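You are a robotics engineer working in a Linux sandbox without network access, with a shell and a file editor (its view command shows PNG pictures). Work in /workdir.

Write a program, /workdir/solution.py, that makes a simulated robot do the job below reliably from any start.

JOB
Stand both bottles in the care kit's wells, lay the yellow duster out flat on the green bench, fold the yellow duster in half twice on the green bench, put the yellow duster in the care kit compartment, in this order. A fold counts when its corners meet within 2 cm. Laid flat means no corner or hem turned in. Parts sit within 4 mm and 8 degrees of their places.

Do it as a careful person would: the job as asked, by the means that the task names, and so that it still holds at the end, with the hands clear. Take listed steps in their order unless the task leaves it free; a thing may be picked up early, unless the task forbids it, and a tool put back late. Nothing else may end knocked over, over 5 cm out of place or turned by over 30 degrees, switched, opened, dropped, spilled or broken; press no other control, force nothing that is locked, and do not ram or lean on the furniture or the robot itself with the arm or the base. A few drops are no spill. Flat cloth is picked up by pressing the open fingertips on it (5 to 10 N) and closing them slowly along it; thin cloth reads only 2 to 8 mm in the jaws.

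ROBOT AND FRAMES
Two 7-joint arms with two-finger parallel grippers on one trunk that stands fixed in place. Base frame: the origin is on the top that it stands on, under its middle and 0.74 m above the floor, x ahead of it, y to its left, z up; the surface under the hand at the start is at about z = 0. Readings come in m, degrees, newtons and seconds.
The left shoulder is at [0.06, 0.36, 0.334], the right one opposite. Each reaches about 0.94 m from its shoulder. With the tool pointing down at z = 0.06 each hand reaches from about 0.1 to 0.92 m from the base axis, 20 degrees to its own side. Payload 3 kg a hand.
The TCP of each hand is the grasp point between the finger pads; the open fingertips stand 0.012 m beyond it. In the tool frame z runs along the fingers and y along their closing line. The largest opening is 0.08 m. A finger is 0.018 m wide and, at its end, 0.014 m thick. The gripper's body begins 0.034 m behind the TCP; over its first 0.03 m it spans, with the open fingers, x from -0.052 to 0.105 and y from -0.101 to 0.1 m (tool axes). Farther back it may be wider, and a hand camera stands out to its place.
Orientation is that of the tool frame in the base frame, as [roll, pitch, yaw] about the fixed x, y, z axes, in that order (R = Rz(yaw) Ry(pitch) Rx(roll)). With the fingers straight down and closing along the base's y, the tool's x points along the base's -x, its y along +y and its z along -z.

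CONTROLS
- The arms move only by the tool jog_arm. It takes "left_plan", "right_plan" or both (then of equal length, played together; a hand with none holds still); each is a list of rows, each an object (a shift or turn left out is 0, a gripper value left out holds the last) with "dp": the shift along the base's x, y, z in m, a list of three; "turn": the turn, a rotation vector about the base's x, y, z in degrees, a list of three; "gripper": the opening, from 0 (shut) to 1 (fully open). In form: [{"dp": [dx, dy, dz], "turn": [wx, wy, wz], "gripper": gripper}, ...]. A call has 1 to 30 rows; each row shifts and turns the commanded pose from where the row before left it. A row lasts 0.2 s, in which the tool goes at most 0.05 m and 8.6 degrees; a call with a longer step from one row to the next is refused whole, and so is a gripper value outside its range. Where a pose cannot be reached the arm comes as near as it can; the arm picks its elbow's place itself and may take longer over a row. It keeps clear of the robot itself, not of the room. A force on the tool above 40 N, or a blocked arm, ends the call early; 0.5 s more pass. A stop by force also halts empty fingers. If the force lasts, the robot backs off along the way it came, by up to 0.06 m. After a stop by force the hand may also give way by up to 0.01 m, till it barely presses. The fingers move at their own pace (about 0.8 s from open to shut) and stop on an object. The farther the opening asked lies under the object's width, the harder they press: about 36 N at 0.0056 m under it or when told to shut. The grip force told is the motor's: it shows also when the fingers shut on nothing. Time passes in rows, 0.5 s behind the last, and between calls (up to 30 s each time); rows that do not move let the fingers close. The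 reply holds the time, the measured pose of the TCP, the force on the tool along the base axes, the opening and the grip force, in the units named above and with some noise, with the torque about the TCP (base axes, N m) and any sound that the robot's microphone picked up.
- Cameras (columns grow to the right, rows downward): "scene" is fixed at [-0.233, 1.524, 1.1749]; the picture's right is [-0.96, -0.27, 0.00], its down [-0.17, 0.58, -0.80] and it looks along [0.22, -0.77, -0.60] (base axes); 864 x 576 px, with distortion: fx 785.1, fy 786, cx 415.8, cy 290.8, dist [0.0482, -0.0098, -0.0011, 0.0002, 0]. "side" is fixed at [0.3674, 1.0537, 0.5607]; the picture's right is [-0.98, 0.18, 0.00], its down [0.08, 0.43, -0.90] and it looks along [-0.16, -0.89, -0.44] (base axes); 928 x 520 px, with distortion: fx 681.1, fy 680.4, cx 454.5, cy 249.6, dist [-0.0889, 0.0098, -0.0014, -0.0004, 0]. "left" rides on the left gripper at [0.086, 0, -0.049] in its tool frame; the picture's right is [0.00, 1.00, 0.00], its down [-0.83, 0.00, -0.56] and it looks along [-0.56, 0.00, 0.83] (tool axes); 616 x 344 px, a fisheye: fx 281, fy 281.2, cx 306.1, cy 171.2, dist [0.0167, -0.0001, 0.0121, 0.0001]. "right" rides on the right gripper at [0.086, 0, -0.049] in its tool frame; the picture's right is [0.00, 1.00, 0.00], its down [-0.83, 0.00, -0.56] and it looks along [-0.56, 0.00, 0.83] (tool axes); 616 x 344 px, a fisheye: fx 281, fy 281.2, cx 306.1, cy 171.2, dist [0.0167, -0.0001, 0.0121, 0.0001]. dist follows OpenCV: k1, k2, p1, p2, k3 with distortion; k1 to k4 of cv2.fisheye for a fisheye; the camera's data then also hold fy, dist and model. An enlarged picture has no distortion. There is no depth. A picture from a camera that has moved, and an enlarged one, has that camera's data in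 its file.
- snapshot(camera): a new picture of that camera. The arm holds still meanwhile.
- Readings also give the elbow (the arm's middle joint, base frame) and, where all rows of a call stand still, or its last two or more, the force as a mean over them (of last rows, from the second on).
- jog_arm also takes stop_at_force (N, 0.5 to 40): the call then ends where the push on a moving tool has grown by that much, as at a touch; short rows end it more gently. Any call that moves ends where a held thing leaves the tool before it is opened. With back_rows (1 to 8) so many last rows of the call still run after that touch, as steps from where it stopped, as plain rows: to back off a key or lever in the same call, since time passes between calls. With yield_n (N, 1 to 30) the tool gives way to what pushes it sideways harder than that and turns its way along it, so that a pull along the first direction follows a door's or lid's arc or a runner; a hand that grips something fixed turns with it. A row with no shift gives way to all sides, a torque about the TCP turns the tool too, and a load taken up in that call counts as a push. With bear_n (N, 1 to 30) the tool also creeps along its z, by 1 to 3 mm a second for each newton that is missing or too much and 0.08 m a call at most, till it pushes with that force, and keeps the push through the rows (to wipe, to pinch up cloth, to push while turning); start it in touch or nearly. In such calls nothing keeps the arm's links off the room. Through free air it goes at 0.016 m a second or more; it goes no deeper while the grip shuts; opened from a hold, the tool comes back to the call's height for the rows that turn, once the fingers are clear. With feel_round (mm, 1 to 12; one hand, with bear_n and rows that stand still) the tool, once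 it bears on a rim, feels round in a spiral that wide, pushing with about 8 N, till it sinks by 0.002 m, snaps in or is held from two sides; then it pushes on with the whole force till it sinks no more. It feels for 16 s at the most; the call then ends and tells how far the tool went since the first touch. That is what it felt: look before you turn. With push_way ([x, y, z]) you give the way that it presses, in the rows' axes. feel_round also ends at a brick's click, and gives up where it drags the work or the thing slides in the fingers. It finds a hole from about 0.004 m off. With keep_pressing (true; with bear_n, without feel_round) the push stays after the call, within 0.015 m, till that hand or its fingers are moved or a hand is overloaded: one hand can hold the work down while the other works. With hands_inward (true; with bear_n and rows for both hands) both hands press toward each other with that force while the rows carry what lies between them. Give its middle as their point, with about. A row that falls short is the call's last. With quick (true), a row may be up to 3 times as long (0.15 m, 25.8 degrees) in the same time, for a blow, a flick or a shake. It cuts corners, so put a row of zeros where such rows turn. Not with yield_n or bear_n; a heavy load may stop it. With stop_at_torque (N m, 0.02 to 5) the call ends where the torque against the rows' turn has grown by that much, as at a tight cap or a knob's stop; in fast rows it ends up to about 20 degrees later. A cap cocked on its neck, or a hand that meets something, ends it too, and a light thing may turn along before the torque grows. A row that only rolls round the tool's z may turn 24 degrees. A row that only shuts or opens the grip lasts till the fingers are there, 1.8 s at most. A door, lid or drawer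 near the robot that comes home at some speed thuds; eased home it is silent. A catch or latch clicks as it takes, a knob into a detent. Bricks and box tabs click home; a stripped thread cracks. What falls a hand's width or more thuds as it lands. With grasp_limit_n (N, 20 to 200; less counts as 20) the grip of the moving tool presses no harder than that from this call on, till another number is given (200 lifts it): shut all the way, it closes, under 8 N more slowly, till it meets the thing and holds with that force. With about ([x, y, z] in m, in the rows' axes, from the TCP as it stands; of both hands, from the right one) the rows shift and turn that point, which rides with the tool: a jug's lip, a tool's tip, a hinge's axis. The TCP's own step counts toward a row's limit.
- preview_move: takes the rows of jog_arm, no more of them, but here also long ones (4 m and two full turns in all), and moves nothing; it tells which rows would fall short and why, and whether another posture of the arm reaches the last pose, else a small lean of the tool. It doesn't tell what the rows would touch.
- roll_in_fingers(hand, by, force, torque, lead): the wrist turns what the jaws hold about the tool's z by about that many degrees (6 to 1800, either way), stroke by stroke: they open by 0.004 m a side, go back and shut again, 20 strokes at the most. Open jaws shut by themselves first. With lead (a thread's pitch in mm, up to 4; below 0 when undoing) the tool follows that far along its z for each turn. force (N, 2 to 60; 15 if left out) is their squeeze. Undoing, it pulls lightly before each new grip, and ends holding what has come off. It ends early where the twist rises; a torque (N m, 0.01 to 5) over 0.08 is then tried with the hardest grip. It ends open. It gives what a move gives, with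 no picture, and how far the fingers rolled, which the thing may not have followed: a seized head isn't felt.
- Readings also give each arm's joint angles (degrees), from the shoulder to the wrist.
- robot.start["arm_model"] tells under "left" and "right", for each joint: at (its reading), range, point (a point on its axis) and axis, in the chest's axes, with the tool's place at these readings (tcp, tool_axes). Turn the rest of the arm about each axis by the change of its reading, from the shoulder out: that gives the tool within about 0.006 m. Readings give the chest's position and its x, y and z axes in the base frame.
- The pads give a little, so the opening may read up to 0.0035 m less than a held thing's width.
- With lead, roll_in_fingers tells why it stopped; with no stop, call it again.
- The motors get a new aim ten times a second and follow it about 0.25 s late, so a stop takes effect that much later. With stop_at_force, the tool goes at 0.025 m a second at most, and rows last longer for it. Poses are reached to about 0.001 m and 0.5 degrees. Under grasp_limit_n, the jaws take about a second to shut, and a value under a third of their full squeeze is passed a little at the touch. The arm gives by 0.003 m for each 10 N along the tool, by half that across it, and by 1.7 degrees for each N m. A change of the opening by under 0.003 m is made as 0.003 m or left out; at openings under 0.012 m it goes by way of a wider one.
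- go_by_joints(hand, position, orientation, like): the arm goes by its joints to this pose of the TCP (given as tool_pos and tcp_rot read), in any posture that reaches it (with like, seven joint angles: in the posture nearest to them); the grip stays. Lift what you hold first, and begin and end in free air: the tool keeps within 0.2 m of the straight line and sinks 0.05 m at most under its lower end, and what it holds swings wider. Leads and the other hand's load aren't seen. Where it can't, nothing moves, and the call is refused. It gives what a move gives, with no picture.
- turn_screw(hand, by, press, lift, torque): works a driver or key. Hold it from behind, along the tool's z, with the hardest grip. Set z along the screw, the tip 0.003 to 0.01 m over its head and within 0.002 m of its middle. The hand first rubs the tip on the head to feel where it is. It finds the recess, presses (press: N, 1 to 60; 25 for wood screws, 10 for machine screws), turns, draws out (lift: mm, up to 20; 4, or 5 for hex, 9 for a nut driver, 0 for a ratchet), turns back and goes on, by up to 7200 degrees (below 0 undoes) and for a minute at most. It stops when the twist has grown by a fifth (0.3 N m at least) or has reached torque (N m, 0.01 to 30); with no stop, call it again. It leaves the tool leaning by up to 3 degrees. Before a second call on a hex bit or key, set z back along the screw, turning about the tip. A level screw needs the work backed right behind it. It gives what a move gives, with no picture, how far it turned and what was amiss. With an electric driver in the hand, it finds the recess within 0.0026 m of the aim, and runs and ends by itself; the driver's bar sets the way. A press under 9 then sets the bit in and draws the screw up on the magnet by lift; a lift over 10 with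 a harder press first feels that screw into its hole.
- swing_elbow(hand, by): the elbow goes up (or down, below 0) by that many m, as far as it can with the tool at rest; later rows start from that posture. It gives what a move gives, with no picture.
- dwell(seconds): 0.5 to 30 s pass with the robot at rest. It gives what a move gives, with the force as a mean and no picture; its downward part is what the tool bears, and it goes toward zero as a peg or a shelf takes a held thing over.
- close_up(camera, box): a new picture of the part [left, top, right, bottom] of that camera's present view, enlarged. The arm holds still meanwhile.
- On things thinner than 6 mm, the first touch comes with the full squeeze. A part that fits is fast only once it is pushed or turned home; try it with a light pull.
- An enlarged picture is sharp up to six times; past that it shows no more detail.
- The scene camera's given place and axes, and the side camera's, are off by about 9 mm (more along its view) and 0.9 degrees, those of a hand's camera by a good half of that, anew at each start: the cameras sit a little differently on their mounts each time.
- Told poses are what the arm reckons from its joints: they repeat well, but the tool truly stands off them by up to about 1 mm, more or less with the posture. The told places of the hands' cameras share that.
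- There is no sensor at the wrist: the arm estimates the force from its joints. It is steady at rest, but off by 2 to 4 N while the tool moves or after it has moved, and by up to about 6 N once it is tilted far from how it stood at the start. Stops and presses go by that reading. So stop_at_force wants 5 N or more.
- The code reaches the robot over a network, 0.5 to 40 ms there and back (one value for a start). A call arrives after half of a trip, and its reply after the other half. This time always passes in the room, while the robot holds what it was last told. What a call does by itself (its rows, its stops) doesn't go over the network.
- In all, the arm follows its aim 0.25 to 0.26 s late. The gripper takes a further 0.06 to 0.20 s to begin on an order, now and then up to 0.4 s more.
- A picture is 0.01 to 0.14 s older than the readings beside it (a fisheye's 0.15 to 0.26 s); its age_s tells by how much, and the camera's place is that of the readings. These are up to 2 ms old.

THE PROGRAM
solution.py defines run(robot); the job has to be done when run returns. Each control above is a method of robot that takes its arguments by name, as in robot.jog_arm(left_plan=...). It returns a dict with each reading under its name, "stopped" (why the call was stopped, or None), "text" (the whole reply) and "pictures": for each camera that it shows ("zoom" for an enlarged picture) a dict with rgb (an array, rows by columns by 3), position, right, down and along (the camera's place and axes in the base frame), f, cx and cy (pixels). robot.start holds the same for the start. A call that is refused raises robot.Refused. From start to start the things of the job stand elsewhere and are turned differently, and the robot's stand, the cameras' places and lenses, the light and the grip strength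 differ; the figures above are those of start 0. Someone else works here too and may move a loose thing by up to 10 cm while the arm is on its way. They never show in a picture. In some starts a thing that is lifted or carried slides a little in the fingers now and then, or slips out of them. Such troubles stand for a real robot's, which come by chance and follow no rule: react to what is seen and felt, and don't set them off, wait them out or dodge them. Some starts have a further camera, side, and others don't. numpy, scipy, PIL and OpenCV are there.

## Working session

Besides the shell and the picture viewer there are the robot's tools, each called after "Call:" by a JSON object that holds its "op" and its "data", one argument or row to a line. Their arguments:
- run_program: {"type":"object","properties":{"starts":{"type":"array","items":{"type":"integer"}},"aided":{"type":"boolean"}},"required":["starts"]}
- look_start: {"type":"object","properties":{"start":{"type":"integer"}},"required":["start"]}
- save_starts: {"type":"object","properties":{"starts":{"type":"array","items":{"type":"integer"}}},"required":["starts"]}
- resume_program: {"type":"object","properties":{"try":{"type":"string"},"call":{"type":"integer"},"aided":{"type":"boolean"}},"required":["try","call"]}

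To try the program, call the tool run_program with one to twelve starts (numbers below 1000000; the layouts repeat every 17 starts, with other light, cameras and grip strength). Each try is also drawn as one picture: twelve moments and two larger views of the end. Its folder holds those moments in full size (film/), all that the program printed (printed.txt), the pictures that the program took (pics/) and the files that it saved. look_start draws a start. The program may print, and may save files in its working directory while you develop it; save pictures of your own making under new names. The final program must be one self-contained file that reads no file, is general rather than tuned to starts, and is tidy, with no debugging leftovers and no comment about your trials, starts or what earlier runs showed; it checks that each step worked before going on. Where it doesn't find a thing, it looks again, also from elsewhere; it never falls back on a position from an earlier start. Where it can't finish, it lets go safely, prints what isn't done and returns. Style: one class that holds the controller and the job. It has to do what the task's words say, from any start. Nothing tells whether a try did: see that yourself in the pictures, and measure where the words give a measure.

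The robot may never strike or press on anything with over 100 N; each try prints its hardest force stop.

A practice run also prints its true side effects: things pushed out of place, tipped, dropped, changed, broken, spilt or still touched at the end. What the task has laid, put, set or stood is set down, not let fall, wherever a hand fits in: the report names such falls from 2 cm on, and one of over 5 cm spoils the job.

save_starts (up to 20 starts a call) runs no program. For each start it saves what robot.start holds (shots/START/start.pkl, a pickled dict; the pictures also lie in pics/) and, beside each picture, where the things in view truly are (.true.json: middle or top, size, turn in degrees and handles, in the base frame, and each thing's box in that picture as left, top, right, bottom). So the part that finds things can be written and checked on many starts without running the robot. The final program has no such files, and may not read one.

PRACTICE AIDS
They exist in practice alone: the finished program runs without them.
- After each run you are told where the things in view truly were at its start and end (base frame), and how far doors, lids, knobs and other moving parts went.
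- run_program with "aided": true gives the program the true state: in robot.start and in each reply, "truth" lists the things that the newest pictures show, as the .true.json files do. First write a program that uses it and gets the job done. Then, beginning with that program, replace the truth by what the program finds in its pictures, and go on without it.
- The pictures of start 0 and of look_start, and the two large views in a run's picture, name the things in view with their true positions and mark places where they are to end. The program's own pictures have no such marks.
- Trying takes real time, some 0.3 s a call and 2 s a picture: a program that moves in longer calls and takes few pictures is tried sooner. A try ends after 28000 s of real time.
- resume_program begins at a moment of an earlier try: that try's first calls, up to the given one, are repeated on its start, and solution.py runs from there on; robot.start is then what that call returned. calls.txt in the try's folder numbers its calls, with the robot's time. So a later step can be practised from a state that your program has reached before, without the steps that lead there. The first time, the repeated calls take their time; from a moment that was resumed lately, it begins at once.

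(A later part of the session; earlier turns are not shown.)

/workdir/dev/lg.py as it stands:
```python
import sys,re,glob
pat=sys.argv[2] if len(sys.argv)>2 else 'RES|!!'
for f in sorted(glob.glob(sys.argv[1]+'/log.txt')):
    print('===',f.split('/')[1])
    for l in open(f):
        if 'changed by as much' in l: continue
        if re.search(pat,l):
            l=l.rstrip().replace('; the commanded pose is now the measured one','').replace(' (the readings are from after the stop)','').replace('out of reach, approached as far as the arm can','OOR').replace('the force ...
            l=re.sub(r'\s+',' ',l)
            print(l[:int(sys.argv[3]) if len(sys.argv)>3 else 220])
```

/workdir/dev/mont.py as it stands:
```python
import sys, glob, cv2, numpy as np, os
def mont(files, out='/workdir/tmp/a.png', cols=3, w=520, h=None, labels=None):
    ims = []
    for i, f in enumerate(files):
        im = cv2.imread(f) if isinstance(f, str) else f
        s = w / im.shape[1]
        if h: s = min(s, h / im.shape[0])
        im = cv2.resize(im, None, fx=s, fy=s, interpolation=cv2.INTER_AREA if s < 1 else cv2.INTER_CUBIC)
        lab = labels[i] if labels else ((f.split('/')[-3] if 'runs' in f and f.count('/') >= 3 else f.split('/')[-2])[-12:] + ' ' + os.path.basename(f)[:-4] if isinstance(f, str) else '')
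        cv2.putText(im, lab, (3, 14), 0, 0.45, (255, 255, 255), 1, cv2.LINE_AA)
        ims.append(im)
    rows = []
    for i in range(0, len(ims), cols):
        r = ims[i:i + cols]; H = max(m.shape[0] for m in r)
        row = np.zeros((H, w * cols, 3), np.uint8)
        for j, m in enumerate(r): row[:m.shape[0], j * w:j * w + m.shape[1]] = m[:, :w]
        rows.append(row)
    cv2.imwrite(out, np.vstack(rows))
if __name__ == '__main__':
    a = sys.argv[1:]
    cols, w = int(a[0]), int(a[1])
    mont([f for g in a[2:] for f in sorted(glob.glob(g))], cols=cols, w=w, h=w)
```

```bash
cd /workdir; python3 dev/lg.py 'runs/055_start*' 'RES|!!' 200; python3 dev/mont.py 5 280 'runs/055_start13/[gn]*.jpg'
```

```text
=== 055_start13
RES quad [[ 0.238 -0.098]
RES note 1 fold 1.6 1.103 1.0 call 3 rt 5
RES pinch {'left': (0.0023, 45.3, ([ 0.543, 0.184, -1.751, 10. , 0.048])), 'right': (0.0023, 44.9, ([ 0.254, 0.185, -0.428, 10. , 0.048]))}
RES side lifted [[300, 8, 22], [-14, 10, 24], [-19, -246, 3], [290, -250, 1]] 408 [0.254 0.153 0.05 ] [0.0023, 0.0023] 47
RES side laid [[295, 13, 18], [-14, 10, 19], [-18, -66, 3], [291, -70, 1]] 323 [ 0.253 -0.027 0.045] [0.0023, 0.0023] 66
RES side opened [[299, 24, 6], [-14, 19, 7], [-17, -52, 3], [292, -56, 1]] 325 [ 0.252 -0.041 0.045] [0.0301, 0.0304] 77
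RES side flap [[266, -50, 6], [-47, -56, 7], [-50, -126, 3], [259, -130, 1]] 325 [0.285 0.033 0.053] [0.0085, 0.0087] 91
RES side wiped [[258, -43, 10], [-41, -42, 4], [-50, -91, 3], [259, -96, 1]] 312 [ 0.285 -0.001 0.016] [0.08, 0.08] 134
RES RESULT F1 [-0.019 -1. ] d01 d23 d12 d30 d02 d13 [299. 309. 56. 55. 312. 306.] [0.161 0.319] 0.97
RES note 2 F1 0 0.552 0.51 call 41 rt 146
RES C [[ 0.543 -0.043 0.01 ]
RES note 3 fold 23.0 0.552 0.51 call 41 rt 147
 !! None ['right hand OOR: row 2 (row 2: the arm would meet the other arm; short by 0.003 m and 0.0 degrees)'] q=[1.4, 38.2, 33.3, 127.2, 50.4, 8.6, -113.3] [31.9, 32.2, 0.9, 123.5, -17.4, 30.9, -42.1
RES pinch {'right': (0.0, 31.1, ([ 0.514, -0.076, 90.181, 10. , 0.048])), 'left': (0.0039, 45.0, ([ 0.515, 0.037, -90.357, -30. , 0.048]))}
RES RESULT F2 [-1. 0.002] d01 d23 d12 d30 d02 d13 [301. 316. 55. 52. 315. 309.] [0.161 0.327] 0.91
RES note 4 F2 0 0.533 0.49 call 57 rt 201
RES C [[ 0.542 -0.03 0.025]
RES pinch {'right': (0.0037, 45.1, ([ 0.393, -0.015, 89.911, 10. , 0.078]))}
RES side pinched [[117, -2, 5], [-117, -22, 4], [-126, -76, 3], [127, -64, 1]] 254 [ 0.393 -0.014 0.016] [0.0798, 0.0037] 236
RES side up [[46, -14, 1], [-40, -22, 7], [-39, -79, 3], [27, -80, 1]] 107 [ 0.393 -0.015 0.13 ] [0.0798, 0.0037] 250
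RES side down [[49, -10, 4], [-73, -57, 17], [-70, -74, 4], [38, -77, 1]] 136 [ 0.394 -0.015 0.03 ] [0.0798, 0.0037] 272
RES side open [[83, -16, 4], [-104, -56, 14], [-99, -80, 1], [63, -80, 1]] 193 [ 0.393 -0.015 0.02 ] [0.0798, 0.0773] 300
RES RESULT PUT d01 d23 d12 d30 d02 d13 [192. 162. 24. 68. 193. 168.] [0.157 0.197] 0.83
RES note 5 PUT 0 0.284 0.27 call 83 rt 311
```

View /workdir/tmp/a.png

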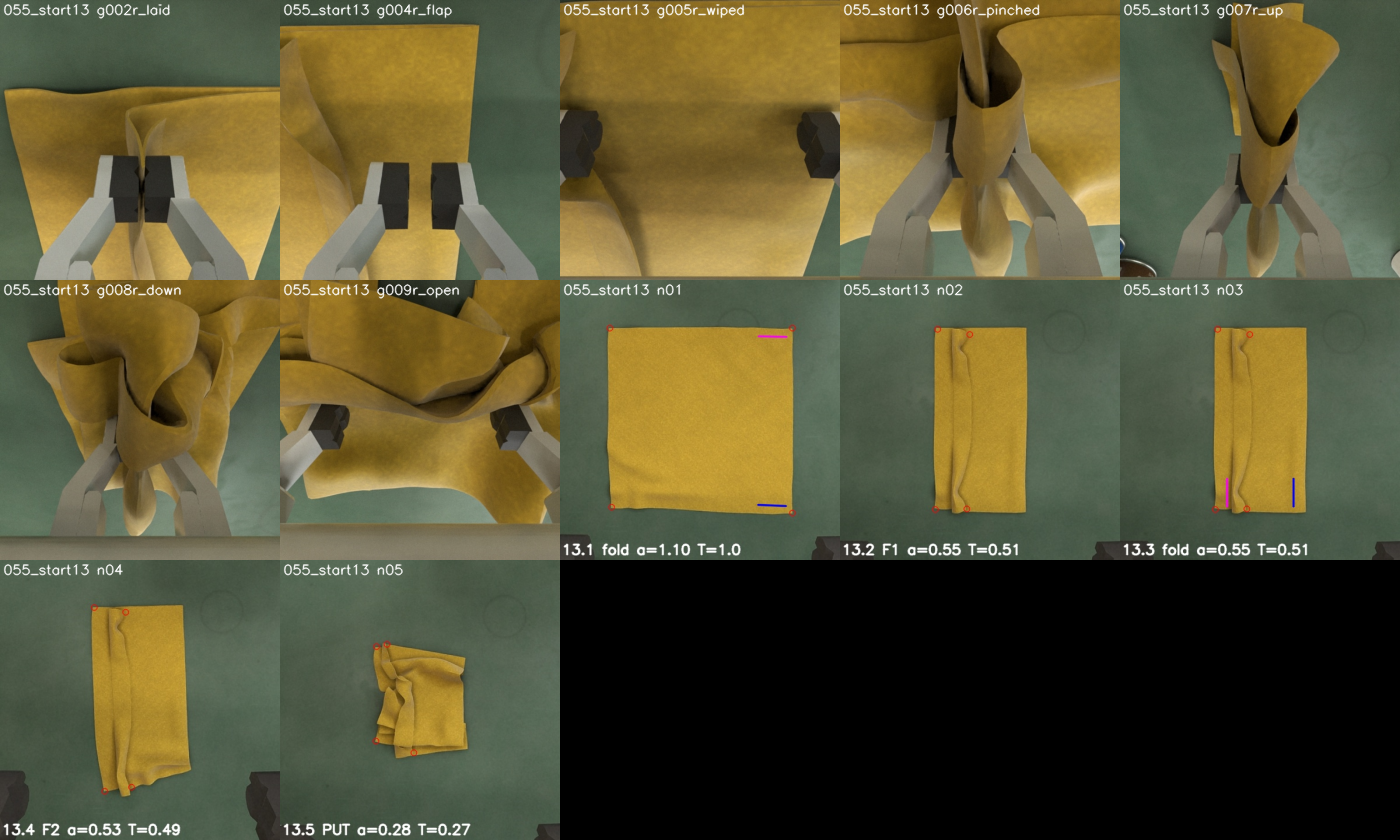

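```bash
cd /workdir; wc -l src/*.py dev/*.py; cat src/00_head.py src/10_math.py
```

```text
    54 src/00_head.py
   213 src/10_math.py
   332 src/20_motion.py
   285 src/30_seeing.py
   111 src/40_bottles.py
    79 src/50_duster.py
   238 src/60_cloth.py
    60 src/70_fold.py
    54 dev/base0.py
    68 dev/base1.py
   100 dev/base2.py
   140 dev/base3.py
   103 dev/debug.py
     8 dev/e_bottle.py
    17 dev/e_flat.py
    38 dev/e_fold.py
    91 dev/e_pinch.py
    32 dev/e_study.py
    43 dev/e_study_f2.py
    40 dev/e_study_land.py
    89 dev/e_study_put.py
    61 dev/e_study_turn.py
    11 dev/e_survey.py
    18 dev/e_tmp.py
    20 dev/fake.py
    10 dev/lg.py
    22 dev/mkstate.py
    22 dev/mont.py
    11 dev/seq.py
     1 dev/starts.py
    13 dev/state.py
    13 dev/state_flat.py
    13 dev/state_strip.py
  2410 total
"""Stows two bottles in a care kit, then spreads, folds and stows a duster.

A hand pose is the array [x, y, z, yaw, pitch, roll, opening]: the TCP in m, the turn about the
vertical (0: jaws close along y, camera toward the robot), the degrees by which the wrist leans
away from the camera (pitch) and along the closing line (roll), and the jaws' opening in m.
"""
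import itertools

import cv2
import numpy as np
from scipy.optimize import least_squares
from scipy.sparse.csgraph import dijkstra
from scipy.spatial.transform import Rotation

LEFT, RIGHT = 'left', 'right'
HANDS = (LEFT, RIGHT)
OTHER = {LEFT: RIGHT, RIGHT: LEFT}
SIDE = {LEFT: 1.0, RIGHT: -1.0}
SQUARE = np.array([[1, 1], [-1, 1], [-1, -1], [1, -1]])
FULL_OPENING = 0.08
FINGERS_DOWN = Rotation.from_euler('y', 180, degrees=True)
CAMERA_MOUNT = np.array([0.086, 0.0, -0.049])
CAMERA_AXES = np.array([[0, 1, 0], [-0.827, 0, -0.562], [-0.562, 0, 0.827]])

# Balls (tool x, y, z, radius) that enclose the two fingers, the gripper, its camera and the wrist.
HAND_BALLS = np.array([
    [0, 0, -0.004, 0.014], [0, 0, -0.004, 0.014], [0, -0.07, -0.066, 0.036], [0, -0.025, -0.066, 0.036],
    [0, 0.025, -0.066, 0.036], [0, 0.07, -0.066, 0.036], [0.088, 0, -0.052, 0.022],
    [0.05, 0, -0.08, 0.025], [-0.035, 0, -0.07, 0.028], [0, -0.04, -0.13, 0.052],
    [0, 0.04, -0.13, 0.052], [0, 0, -0.19, 0.058], [0, 0, -0.255, 0.05]])
UPPER_ARM, FOREARM, WRIST_OFFSET, HAND_LENGTH = 0.327, 0.393, 0.088, 0.2104
FOREARM_KINK, SPAN_RANGE = 0.215, (0.245, 0.68)
LINK_RADII = (0.08, 0.085, 0.075, 0.07, 0.075, 0.085, 0.085)
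JOINT_LIMITS = ((-160, -95, -60, 10, -130, 5, -204), (160, 95, 60, 171, 130, 175, 115))
ELBOW = len(HAND_BALLS) + 5
LEANS = np.array(list(itertools.product((-30.0, -20.0, -10.0, 0.0, 10.0, 20.0, 32.0, 45.0), (-18.0, 0.0, 18.0))))
MAST_BALLS = np.array([[0, 0, z, 0.06] for z in np.arange(0.03, 0.9, 0.08)])
BASE_BALLS = np.array([[0, 0, -0.28, 0.085], [0, 0, -0.2, 0.075], [0, 0, -0.11, 0.085], [0, 0, 0, 0.11]])

MAP_ORIGIN, MAP_SHAPE, MAP_CELL = np.array([-0.1, -0.8]), (450, 800), 0.002
CLUTTER_HEIGHT, HANDLE_HEIGHT = 0.12, 0.063
TRAVEL_HEIGHT, SWING_DISTANCE = 0.1, 0.15

# The kit's own frame has its origin in the kit's middle and x toward the wells.
KIT_HALF, KIT_TOP, KIT_FLOOR = np.array([0.135, 0.105]), 0.03, 0.005
COMPARTMENT_MIDDLE, COMPARTMENT_HALF = np.array([-0.0315, 0.0]), np.array([0.098, 0.1])
CAP_RADIUS, CAP_HEIGHT, SHOULDER_HEIGHT = 0.01, 0.018, 0.012
BOTTLES = {
    'yellow oil bottle': dict(radius=0.015, height=0.098, label=(0.029, 0.0635), well=(0.1, -0.048), white=False),
    'white polish bottle': dict(radius=0.02, height=0.113, label=(0.0425, 0.0765), well=(0.1, 0.047), white=True)}

DUSTER, LAYER = 0.3, 0.0023
FOLD_PINCH, FOLD_INSET = 0.048, 0.01
PINCH, PINCH_INSET, FINGER_HALF = 0.044, 0.008, 0.009


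class Trouble(Exception):
    """A step could not be done."""


def unit(vectors):
    return np.asarray(vectors, float) / np.maximum(np.linalg.norm(vectors, axis=-1, keepdims=True), 1e-9)


def dot(one, other):
    return np.sum(one * other, axis=-1)


def angle_between(one, other):
    return np.degrees(np.arccos(np.clip(dot(one, other), -1, 1)))


def heading(degrees):
    return np.array([np.cos(np.radians(degrees)), np.sin(np.radians(degrees))])


def bearing(vector):
    return float(np.degrees(np.arctan2(vector[1], vector[0])))


def across(vector):
    return np.array([-vector[1], vector[0]])


def wrapped(degrees, period=360.0):
    return (degrees + period / 2) % period - period / 2


def turned(vectors, degrees):
    """Plane vectors turned about the vertical."""
    along = heading(degrees)
    return np.asarray(vectors, float) @ np.array([along, across(along)])


def raised(points, z):
    """Plane points at height z."""
    points = np.asarray(points, float)
    return np.concatenate([points, np.broadcast_to(z, points.shape[:-1])[..., None]], axis=-1)


def grid(*axes):
    return np.stack(np.meshgrid(*axes, indexing='ij'), axis=-1).reshape(-1, len(axes))


def pose_of(xy, z, yaw=0.0, pitch=0.0, roll=0.0, opening=FULL_OPENING):
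    return np.array([xy[0], xy[1], z, yaw, pitch, roll, opening], float)


def changed(pose, xy=None, z=None, yaw=None, pitch=None, roll=None, opening=None):
    pose = np.array(pose, float)
    for place, value in zip((slice(0, 2), 2, 3, 4, 5, 6), (xy, z, yaw, pitch, roll, opening)):
        if value is not None:
            pose[..., place] = value
    return pose


def shut(legs):
    return [{hand: changed(pose, opening=0.0) for hand, pose in leg.items()} for leg in legs]


def rotation_of(pose):
    yaw, pitch, roll = np.moveaxis(pose[..., 3:6], -1, 0)
    turn = Rotation.from_rotvec(np.stack([0 * yaw, 0 * yaw, yaw], axis=-1), degrees=True)
    return turn * Rotation.from_rotvec(np.stack([-roll, pitch, 0 * yaw], axis=-1), degrees=True) * FINGERS_DOWN


def oriented(pose, rotation):
    """The pose with this orientation, and a yaw close to its own."""
    up = -rotation.apply([0, 0, 1])
    lean = unit(up[:2]) * np.degrees(np.arccos(np.clip(up[2], -1, 1)))
    upright = rotation_of(pose_of((0, 0), 0, 0, *lean)).inv() * rotation
    yaw = pose[3] + wrapped(-upright.as_rotvec(degrees=True)[2] - pose[3])
    return changed(pose, None, None, yaw, *turned(lean, -yaw))


def tipped(pose, toward, degrees):
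    """The pose turned about its TCP so that the wrist goes toward a direction in the plane."""
    return oriented(pose, Rotation.from_rotvec(raised(across(toward), 0.0) * degrees, degrees=True) * rotation_of(pose))


def drawn_back(pose, distance):
    """The pose moved back along the fingers."""
    pose = np.array(pose, float)
    pose[..., :3] -= distance * rotation_of(pose).apply([0, 0, 1])
    return pose


def shoulder_of(hand):
    return np.array([0.06, 0.36 * SIDE[hand], 0.334])


def enclosing_balls(hand, places, axes, openings, wrist, elbow):
    """Balls (x, y, z, radius) that enclose an arm in each of several postures."""
    local = np.repeat(HAND_BALLS[None, :, :3], len(places), axis=0)
    local[:, :2, 1] = np.outer(openings / 2 + 0.006, [-1, 1])
    links = [wrist + (elbow - wrist) * share for share in np.linspace(0, 1, 6)] + [(elbow + shoulder_of(hand)) / 2]
    centres = np.concatenate([places[:, None] + local @ axes.transpose(0, 2, 1), np.stack(links, axis=1)], axis=1)
    radii = np.concatenate([HAND_BALLS[:, 3], LINK_RADII])
    return np.concatenate([centres, np.broadcast_to(radii[:, None], centres.shape[:2] + (1,))], axis=2)


def arm_balls(hand, poses):
    """The arm's balls at each pose with the elbow up, and how far (about m) its joints are from trouble."""
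    poses = np.atleast_2d(poses)
    axes, shoulder = rotation_of(poses).as_matrix(), shoulder_of(hand)
    fingers = axes[:, :, 2]
    top = poses[:, :3] - HAND_LENGTH * fingers
    forearm = unit(top - shoulder - [0, 0, UPPER_ARM])
    for _ in range(3):
        hinge = unit(np.cross(forearm, fingers))
        wrist = top + WRIST_OFFSET * np.cross(hinge, fingers)
        span, line = np.linalg.norm(wrist - shoulder, axis=1, keepdims=True), unit(wrist - shoulder)
        normal = unit(np.cross([0, 0, 1], line))
        foot = (UPPER_ARM ** 2 - FOREARM ** 2 + span ** 2) / (2 * span)
        elbow = shoulder + foot * line + np.sqrt(np.maximum(UPPER_ARM ** 2 - foot ** 2, 0)) * np.cross(line, normal)
        forearm = unit(wrist - elbow + FOREARM_KINK * np.cross(normal, wrist - elbow))
    rough = poses[:, 3] - np.degrees(np.arctan2(line[:, 1], line[:, 0]))
    turn = np.degrees(np.arctan2(dot(hinge, -axes[:, :, 0]), dot(hinge, axes[:, :, 1])))
    turn, bend = SIDE[hand] * (rough + wrapped(turn - rough)), angle_between(forearm, fingers)
    degrees = np.min([turn + 195, 105 - turn, bend - 14, 165 - bend, 115 - angle_between(hinge, normal)], axis=0)
    slack = np.min([span[:, 0] - SPAN_RANGE[0], SPAN_RANGE[1] - span[:, 0], degrees / 500], axis=0)
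    return enclosing_balls(hand, poses[:, :3], axes, poses[:, 6], wrist, elbow), slack


def ball_gap(one, other):
    """The least distance between two sets of balls, for each pose."""
    apart = np.linalg.norm(one[..., :, None, :3] - other[..., None, :, :3], axis=-1)
    return (apart - one[..., :, None, 3] - other[..., None, :, 3]).min(axis=(-2, -1))


def rays_of(view, pixels):
    """Directions, in the camera's axes, in which these pixels look."""
    pixels = np.asarray(pixels, float).reshape(-1, 2)
    flat = (pixels - [view['cx'], view['cy']]) / [view['f'], view.get('fy', view['f'])]
    if view.get('model') == 'fisheye':
        flat = cv2.fisheye.undistortPoints(flat[None], np.eye(3), np.array(view['dist'], float))[0]
    rays = np.column_stack([flat, np.ones(len(flat))])
    return rays / np.linalg.norm(rays, axis=1, keepdims=True)


def pixels_of(view, points):
    """Where points of the base frame show in a picture."""
    local = (np.asarray(points, float) - view['place']) @ view['axes']
    flat = local[..., :2] / np.maximum(local[..., 2:], 1e-3)
    if view.get('model') == 'fisheye':
        radius = np.maximum(np.linalg.norm(flat, axis=-1, keepdims=True), 1e-9)
        angle = np.arctan(radius)
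        flat = flat / radius * angle * np.polyval([*view['dist'][3::-1], 1.0], angle ** 2)
    return flat * [view['f'], view.get('fy', view['f'])] + [view['cx'], view['cy']]


def on_level(view, pixels, z):
    """The points (x, y) at height z that these pixels show."""
    rays = rays_of(view, pixels) @ view['axes'].T
    reach = (z - view['place'][2]) / np.minimum(rays[:, 2:], -1e-3)
    return view['place'][:2] + rays[:, :2] * reach


def top_view(view, image, origin, shape, cell, z=0.0, fill=0.0):
    """An image of this view redrawn from above at height z: rows along x, columns along y."""
    x, y = np.meshgrid(*(origin[i] + cell * np.arange(shape[i]) for i in (0, 1)), indexing='ij')
    pixels = pixels_of(view, np.dstack([x, y, np.full_like(x, z)])).astype(np.float32)
    return cv2.remap(image.astype(np.float32), pixels[..., 0], pixels[..., 1], cv2.INTER_LINEAR,
                     borderValue=(fill,) * 4)


def disc(radius):
    return cv2.getStructuringElement(cv2.MORPH_ELLIPSE, (2 * radius + 1, 2 * radius + 1))


def blurred(image, sigma):
    return cv2.GaussianBlur(image.astype(np.float32), (0, 0), sigma)


def peak_of(scores):
    """Row and column of the highest score, to a fraction of a cell; None if it lies on the rim."""
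    row, column = np.unravel_index(np.argmax(scores), scores.shape)
    if not (0 < row < scores.shape[0] - 1 and 0 < column < scores.shape[1] - 1):
        return None
    lines = (scores[row - 1:row + 2, column], scores[row, column - 1:column + 2])
    return np.array([row, column]) + [0.5 * (a - c) / min(a - 2 * b + c, -1e-9) for a, b, c in lines]


def sampled(view, image, points):
    """The image's values at the places where these points show; 0 outside the picture."""
    pixels = pixels_of(view, points).astype(np.float32)
    flat = pixels.reshape(-1, 2)
    values = [cv2.remap(image, part[None, :, 0], part[None, :, 1], cv2.INTER_LINEAR)[0]
              for part in np.array_split(flat, len(flat) // 30000 + 1)]
    return np.concatenate(values).reshape(pixels.shape[:-1] + image.shape[2:])


def edge_strength(view, points, normals, gap):
    """The mean change of colour across an outline; points has the outline on its last but one axis."""
    inner, outer = (sampled(view, view['smooth'], points + side * gap * normals) for side in (-1, 1))
    seen = np.minimum(inner[..., 3], outer[..., 3]) > 0.99
    return np.mean(np.sqrt(np.linalg.norm((inner - outer)[..., :3], axis=-1)) * seen, axis=-1)


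def climbed(score, start, steps, reach=3):
    """Searches ever finer grids around start for the values of highest score(candidates, gap)."""
    best = np.array(start, float)
    for scale in (1.0, 0.4, 0.15):
        candidates = best + grid(*[np.arange(-reach, reach + 1) * step * scale for step in steps])
        scores = score(candidates, max(steps[0] * scale, 0.0006))
        best = candidates[np.argmax(scores)]
    return best, scores.max()
```

```bash
cd /workdir; cat src/20_motion.py
```

```text
class Job:
    """The controller of both arms and the job that it does."""

    def __init__(self, robot):
        self.robot = robot
        self.state = robot.start
        self.aim = {hand: pose_of((0, 0), 0) for hand in HANDS}
        for hand in HANDS:
            self.aim[hand] = self.measured(hand)
        self.camera_error = {hand: np.zeros(6) for hand in HANDS}
        self.bench_colour = {}
        self.free = np.zeros(MAP_SHAPE, bool)
        self.overhang = np.zeros(MAP_SHAPE, bool)
        self.room = None
        self.walls = None
        self.kit = None
        self.bottles = {}
        self.load = {}
        self.pinch_width = {}
        self.duster_place = np.array([0.36, 0.28])
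        self.chance = np.random.default_rng(0)

    # ------------------------------------------------------------------ moving

    def measured(self, hand):
        """The pose as the arm reads it, with the opening last asked for."""
        position = self.state[hand + '_tool_pos']
        return oriented(changed(self.aim[hand], xy=position[:2], z=position[2]),
                        Rotation.from_euler('xyz', self.state[hand + '_tcp_rot'], degrees=True))

    def move(self, *legs, step=0.045, **options):
        """Goes through legs, each {hand: pose} with an optional 'step' (m a row) or 'rows'.

        Returns whether the hands got to the last pose without a stop.
        """
        hands = [hand for hand in HANDS if any(hand in leg for leg in legs)]
        if not hands:
            return True
        track = [{hand: self.aim[hand] for hand in hands}]
        for leg in legs:
            begin = track[-1]
            shift = {hand: leg.get(hand, begin[hand]) - begin[hand] for hand in hands}
            rows = max(leg.get('rows', 1), *(
                int(np.ceil(max(np.linalg.norm(d[:3]) / leg.get('step', step), np.linalg.norm(d[3:6]) / 8.0) - 1e-6))
                for d in shift.values()))
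            for row in range(1, rows + 1):
                track.append({hand: changed(begin[hand] + shift[hand] * row / rows,
                                            opening=begin[hand][6] + shift[hand][6]) for hand in hands})
        while len(track) > 1:
            part = track[:31]
            if self.play(part, options):
                track = track[len(part) - 1:]
            elif options or 'left the tool' not in str(self.state['stopped']) or not all(map(self.holds_cloth, hands)):
                return False
            else:
                done = np.argmin([sum(np.linalg.norm((stop[hand] - self.aim[hand])[:3]) for hand in hands) for stop in part])
                track = [{hand: self.aim[hand] for hand in hands}] + track[done + 1:]
                if len(track) > 1:
                    track.insert(1, {hand: (track[0][hand] + track[1][hand]) / 2 for hand in hands})
        return True

    @staticmethod
    def rows_along(poses):
        """The rows of a plan that leads from each pose to the next."""
        return [{'dp': (after - before)[:3].tolist(),
                 'turn': (rotation_of(after) * rotation_of(before).inv()).as_rotvec(degrees=True).tolist(),
                 'gripper': float(np.clip(after[6] / FULL_OPENING, 0, 1))} for before, after in zip(poses, poses[1:])]

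    def play(self, track, options):
        """One call of jog_arm along a track of poses."""
        plans = {hand + '_plan': self.rows_along([stop[hand] for stop in track]) for hand in track[0]}
        self.state = self.robot.jog_arm(**plans, **options)
        arrived = not self.state['stopped']
        for hand, goal in track[-1].items():
            self.aim[hand] = goal
            off = self.measured(hand) - goal
            if 'bear_n' not in options:
                arrived = arrived and np.linalg.norm(off[:3]) < 0.012 and np.linalg.norm(off[3:6]) < 5
        for hand, goal in track[-1].items():
            if not arrived or 'bear_n' in options:
                self.aim[hand] = self.measured(hand)
        return arrived

    def margins(self, hand, poses):
        """How far (m) each pose is from the arm's limits and from touching the room; below 0 is bad."""
        poses = np.atleast_2d(poses)
        balls, slack = arm_balls(hand, poses)
        if hand in self.load:
            balls = np.concatenate([balls, self.load[hand] + np.pad(poses[:, None, :3], ((0, 0), (0, 0), (0, 1)))], axis=1)
        return np.minimum(slack, self.clearance(hand, balls))

    def clearance(self, hand, balls):
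        """How far each set of an arm's balls is from the robot's trunk, the walls and the things on the bench."""
        x, y, z, radius = np.moveaxis(balls, 2, 0)
        gaps = [ball_gap(balls[:, :14], MAST_BALLS), (z - radius)[:, 2:].min(axis=1) + 0.006]
        for owner in HANDS:
            gaps.append(ball_gap(balls[:, :14 if owner == hand else 20], BASE_BALLS + [*shoulder_of(owner), 0]))
        if self.room is not None:
            front, right = self.walls
            gaps.append((np.minimum(front - x - np.where(z > 0.2, 0.025, 0.0), y - right) - radius).min(axis=1))
            cells = np.clip(np.rint((balls[..., :2] - MAP_ORIGIN) / MAP_CELL).astype(int), 0, np.array(MAP_SHAPE) - 1)
            above = np.maximum(z - CLUTTER_HEIGHT, 0)
            gaps.append((np.hypot(self.room[cells[..., 0], cells[..., 1]], above) - radius).min(axis=1))
        if self.kit is not None:
            local = np.abs(turned(balls[..., :2] - self.kit[:2], -self.kit[2]))
            outside = np.linalg.norm(np.maximum(local - KIT_HALF, 0), axis=-1)
            clear = np.hypot(outside, np.maximum(z - KIT_TOP, 0)) - radius
            inside = np.abs(turned(balls[:, :2, :2] - self.on_kit(COMPARTMENT_MIDDLE), -self.kit[2]))
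            clear[:, :2] = np.maximum(clear[:, :2], (COMPARTMENT_HALF - inside).min(axis=-1) - radius[:, :2])
            gaps.append(clear.min(axis=1) + 0.004)
        for name, (place, floor) in self.bottles.items():
            outside = np.maximum(np.linalg.norm(balls[..., :2] - place, axis=-1) - BOTTLES[name]['radius'], 0)
            gaps.append((np.hypot(outside, np.maximum(z - floor - BOTTLES[name]['height'], 0)) - radius).min(axis=1))
        return np.min(gaps, axis=0)

    def pair_margins(self, poses):
        """The margins of both arms at {hand: poses}, which includes the gap between them."""
        poses = {hand: np.atleast_2d(poses.get(hand, self.aim[hand])) for hand in HANDS}
        gap = ball_gap(*(arm_balls(hand, poses[hand])[0] for hand in HANDS)) - 0.005
        return np.minimum(gap, np.minimum(*(self.margins(hand, poses[hand]) for hand in HANDS)))

    def on_kit(self, local):
        return self.kit[:2] + turned(local, self.kit[2])

    def carry(self, hand, goal):
        """Takes a loaded hand to the goal: up to the goal's height, and across past everything."""
        first = changed(self.aim[hand], z=max(self.aim[hand][2], goal[2]))
        middle = (first + goal) / 2
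        vias = np.array([changed(middle, xy=middle[:2] + shift) for shift in grid(*[np.arange(-3, 4) * 0.05] * 2)])
        share = np.linspace(0, 1, 9)[1:, None, None]
        samples = np.concatenate([first + (vias - first) * share, vias + (goal - vias) * share[:-1]])
        ends = min(0.008, *self.margins(hand, [first, goal]))
        lack = np.maximum(ends - self.margins(hand, samples.reshape(-1, 7)).reshape(-1, len(vias)).min(axis=0), 0)
        length = sum(np.linalg.norm((vias - end)[:, :2], axis=1) for end in (first, goal))
        return self.move({hand: first}, {hand: vias[np.argmin(length + 100 * lack)]}, {hand: goal}, step=0.03)

    def arm_at(self, hand, joints):
        """The TCP, the tool's axes, the wrist and the elbow at each row of joint angles."""
        start = self.robot.start
        model, joints = start['arm_model'][hand], np.atleast_2d(joints)
        tips = model['tcp'] + np.vstack([np.zeros(3), model['tool_axes']])
        points = np.tile([model['point'][3], model['point'][5], *tips], (len(joints), 1, 1))
        for index in reversed(range(7)):
            turn = Rotation.from_rotvec(np.outer(model['at'][index] - joints[:, index], unit(model['axis'][index])), degrees=True)
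            beyond, pivot = slice((index > 2) + (index > 4), None), model['point'][index]
            points[:, beyond] = (points[:, beyond] - pivot) @ turn.as_matrix() + pivot
        points += start['chest position']
        return points[:, 2], (points[:, 3:] - points[:, 2:3]).transpose(0, 2, 1), points[:, 1], points[:, 0]

    def joints_for(self, hand, pose):
        """The joint angles that reach a pose with the elbow up, or None."""
        axes, direction = rotation_of(pose).as_matrix(), bearing(pose[:3] - shoulder_of(hand))

        def misfit(joints):
            places, turns, _, _ = self.arm_at(hand, joints)
            return np.concatenate([places[0] - pose[:3], 0.2 * (turns[0] - axes).ravel(), joints[2:3] * 1e-4])

        guess = [-SIDE[hand] * direction, 10, 0, 110, 0, 60, SIDE[hand] * (pose[3] - direction)]
        fit = least_squares(misfit, np.clip(guess, *JOINT_LIMITS), bounds=JOINT_LIMITS, max_nfev=40)
        return fit.x if np.abs(fit.fun[:12]).max() < 0.002 else None

    def stations(self, hand, goal):
        """(pose, joint angles) by which an arm may pass, from where it is to a goal; None if that is out of reach."""
        here = self.aim[hand]
        poses = [self.resting(hand)] + [changed(pose, z=max(pose[2] + 0.06, 0.24)) for pose in (here, goal)]
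        poses += [changed((here + goal) / 2, z=0.3, pitch=0, roll=0), changed(self.resting(hand), yaw=goal[3], pitch=0), goal]
        stations = [(here, np.array(self.state[hand + '_joint angles']))]
        stations += [(pose, self.joints_for(hand, pose)) for pose in poses]
        return None if stations[-1][1] is None else [station for station in stations if station[1] is not None]

    def swing_costs(self, hand, stations):
        """For each pair of stations: the arm's balls on the way by the joints, and what that way costs."""
        joints = np.array([station[1] for station in stations])
        shifts = joints[None] - joints[:, None]
        samples = joints[:, None, None] + shifts[:, :, None] * np.linspace(0, 1, 15)[:, None]
        places, axes, wrist, elbow = self.arm_at(hand, samples.reshape(-1, 7))
        balls = enclosing_balls(hand, places, axes, np.full(len(places), FULL_OPENING), wrist, elbow)
        gaps = np.minimum(self.clearance(hand, balls), places[:, 2] - 0.06).reshape(samples.shape[:3])
        lack = np.maximum(np.minimum(0.012, gaps[..., [0, -1]].min(axis=2) - 0.002) - gaps.min(axis=2), 0)
        span = np.abs(shifts).max(axis=2)
        costs = np.where(span < 4, 0.01, 1 + span / 60) + 1000 * (lack + np.maximum(-gaps[..., -1], 0))
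        return balls.reshape(*samples.shape[:3], -1, 4), costs

    def swings(self, goals, barred):
        """The (hand, pose, joint angles) by which the arms get to their goals, one move after another."""
        stations = {hand: self.stations(hand, goals[hand]) for hand in HANDS}
        if None in stations.values():
            raise Trouble('a pose is out of reach')
        ways = {hand: self.swing_costs(hand, stations[hand]) for hand in HANDS}
        counts = [len(stations[hand]) for hand in HANDS]
        graph = np.zeros(counts * 2)
        for hand, parked in itertools.product(HANDS, range(max(counts))):
            if parked < len(stations[OTHER[hand]]):
                moving, standing = ways[hand][0], ways[OTHER[hand]][0][parked, parked, 0]
                tips = np.linalg.norm(moving[..., :2, :3].mean(axis=-2) - standing[:2, :3].mean(axis=0), axis=-1)
                gaps = np.minimum(ball_gap(moving, standing), tips - SWING_DISTANCE)
                costs = ways[hand][1] + 300 * np.maximum(0.012 - gaps[..., 1:].min(axis=2), 0)
                poses = np.array([station[0][:6] for station in stations[hand]])
                for ends in barred[hand]:
                    costs += 50 * np.outer(*(np.abs(poses - end[:6]).max(axis=1) < 0.01 for end in ends))
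                costs[1:, 0] = 0
                graph[np.s_[:, parked, :, parked] if hand == LEFT else np.s_[parked, :, parked, :]] += costs
        previous = dijkstra(graph.reshape(np.prod(counts), -1), indices=0, return_predecessors=True)[1]
        node, moves = len(previous) - 1, []
        while node > 0:
            after, node = divmod(node, counts[1]), previous[node]
            which = int(after[0] == node // counts[1])
            moves.insert(0, (HANDS[which], *stations[HANDS[which]][after[which]]))
        return moves

    def travel(self, goals):
        """Takes empty hands to their goals through free air; a hand without a goal goes to rest."""
        goals = {hand: goals.get(hand, self.resting(hand)) for hand in HANDS}
        barred = {hand: [] for hand in HANDS}
        for _ in range(5):
            self.shift(self.parted(self.aim))
            for hand, pose, joints in self.swings(self.parted(goals), barred):
                begin = self.aim[hand]
                if not self.swing(hand, pose, joints):
                    barred[hand].append((begin, pose))
                    break
            else:
                if self.shift(goals):
                    return
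        raise Trouble('a hand does not get to its place')

    def shift(self, poses):
        """Moves those hands that aren't at these poses yet."""
        return self.move({hand: pose for hand, pose in poses.items() if not np.allclose(pose, self.aim[hand], atol=1e-3)})

    @staticmethod
    def parted(poses):
        """The poses of both hands raised and drawn apart as far as a move by the joints wants."""
        line = poses[LEFT][:3] - poses[RIGHT][:3]
        away = unit(line[:2]) * max(SWING_DISTANCE + 0.03 - np.linalg.norm(line), 0) / 2
        return {hand: changed(pose, pose[:2] + SIDE[hand] * away, max(pose[2], TRAVEL_HEIGHT)) for hand, pose in poses.items()}

    def swing(self, hand, pose, joints):
        """Moves an arm by its joints, unless it is nearly there. Returns whether it arrived."""
        if np.abs(joints - self.state[hand + '_joint angles']).max() < 4:
            return True
        try:
            self.state = self.robot.go_by_joints(hand=hand, position=pose[:3].tolist(), like=joints.tolist(),
                                                 orientation=rotation_of(pose).as_euler('xyz', degrees=True).tolist())
        except self.robot.Refused as refusal:
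            log('RES refused', refusal, hand, pose, joints, self.state[hand + '_joint angles'])
            return False
        self.aim[hand] = changed(pose, opening=self.aim[hand][6])
        log('   swing', hand, pose, joints, self.state[hand + '_joint angles'], self.measured(hand) - pose, self.state['stopped'])
        if self.state['stopped']:
            self.aim[hand] = self.measured(hand)
        return not self.state['stopped']

    def reachable(self, legs):
        """Whether the robot expects to get through these legs from where it is."""
        plans = {hand + '_plan': self.rows_along([self.aim[hand]] + [leg[hand] for leg in legs]) for hand in legs[0]}
        text = self.robot.preview_move(**plans)['text']
        if 'fall short' in text: log('RES preview', text)
        return 'fall short' not in text

    def lean_options(self, hand, track):
        """Each pose of a track in all leans, and what each costs; on the bench both fingertips stay level."""
        poses = changed(np.repeat(track[:, None], len(LEANS), axis=1), pitch=LEANS[:, 0], roll=LEANS[:, 1])
        costs = np.where(track[:, 2:3] < 0.03, (LEANS[:, 0] / 20) ** 2 + 100 * np.abs(LEANS[:, 1]),
                         np.sum((LEANS / 60) ** 2, axis=1))
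        balls = arm_balls(hand, poses.reshape(-1, 7))[0]
        outward = track[:, :2] - shoulder_of(hand)[:2]
        outward = np.repeat(outward / np.linalg.norm(outward, axis=1, keepdims=True), len(LEANS), axis=0)
        cramped = np.maximum(-0.13 - np.sum((balls[:, ELBOW, :2] - shoulder_of(hand)[:2]) * outward, axis=1), 0)
        lack = np.maximum(0.01 - self.margins(hand, poses.reshape(-1, 7)), 0)
        return poses, costs + (1000 * lack + 15 * cramped).reshape(costs.shape), balls.reshape(*costs.shape, -1, 4)

    def best_leans(self, options, steady=False):
        """The cost and {hand: track} of the leans, steady or changing, that suit both arms; a hand without options rests."""
        options = dict(options)
        count = len(next(iter(options.values()))[0])
        for hand in set(HANDS) - set(options):
            rest = self.resting(hand)
            options[hand] = [np.tile(part, (count,) + (1,) * part.ndim) for part in (
                rest[None], np.zeros(1), arm_balls(hand, rest)[0])]
        (left, left_costs, left_balls), (right, right_costs, right_balls) = (options[hand] for hand in HANDS)
        gap = ball_gap(left_balls[:, :, None], right_balls[:, None])
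        costs = (left_costs[:, :, None] + right_costs[:, None] + 600 * np.maximum(0.005 - gap, 0)
                 + 40 * np.maximum(0.03 - gap, 0)).reshape(count, -1)
        if steady:
            costs[:] = costs.mean(axis=0)
        first, second = np.unravel_index(costs.argmin(axis=1), gap.shape[1:])
        return costs.min(axis=1).sum(), {LEFT: left[range(count), first], RIGHT: right[range(count), second]}

    def leaned(self, tracks):
        """The legs along {hand: track}, with leans that keep the arms within reach and off everything."""
        leaned = self.best_leans({hand: self.lean_options(hand, np.array(track)) for hand, track in tracks.items()})[1]
        return [dict(zip(tracks, poses)) for poses in zip(*(leaned[hand] for hand in tracks))]

    def plan_tracks(self, ways, steady=False):
        """Picks one of the ways, and hands, yaws and leans for it.

        A way is (cost, tracks, plays): one or two tracks of upright poses, and by how many degrees the yaw of
        each may differ. Returns the cost, the way's index, and the legs, whose hands come in the tracks' order.
        """
        candidates = []
        for index, (cost, tracks, plays) in enumerate(ways):
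            options = [{hand: [] for hand in HANDS} for _ in tracks]
            for (number, track), hand in itertools.product(enumerate(tracks), HANDS):
                for flip, play in itertools.product(range(-360, 361, 180), {-plays[number], 0, plays[number]}):
                    yaws = track[:, 3] + flip + play
                    if np.abs(yaws).max() < 200:
                        option = self.lean_options(hand, changed(track, yaw=yaws))
                        crossing = np.maximum(-SIDE[hand] * track[:, 1], 0).mean()
                        options[number][hand].append((abs(play) / 60 + np.abs(yaws).mean() / 200 + 4 * crossing, option))
            for hands in itertools.permutations(HANDS, len(tracks)):
                for choice in itertools.product(*(option[hand] for option, hand in zip(options, hands))):
                    extra = cost + sum(part[0] for part in choice)
                    bound = extra + sum(part[1][1].min(axis=1).sum() for part in choice)
                    candidates.append((bound, extra, index, {hand: part[1] for hand, part in zip(hands, choice)}))
        best = (np.inf, None, None)
        for bound, extra, index, options in sorted(candidates, key=lambda candidate: candidate[0])[:16]:
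            if bound < best[0]:
                cost, tracks = self.best_leans(options, steady)
                if cost + extra < best[0]:
                    best = cost + extra, index, [dict(zip(options, poses)) for poses in zip(*map(tracks.get, options))]
        return best

    @staticmethod
    def resting(hand):
        """A pose high on the hand's own side, out of the other's way."""
        return pose_of((0.5, 0.37 * SIDE[hand]), 0.3, 0, 10)

    def rests(self, hand):
        return np.allclose(self.aim[hand], self.resting(hand), atol=0.01)
```

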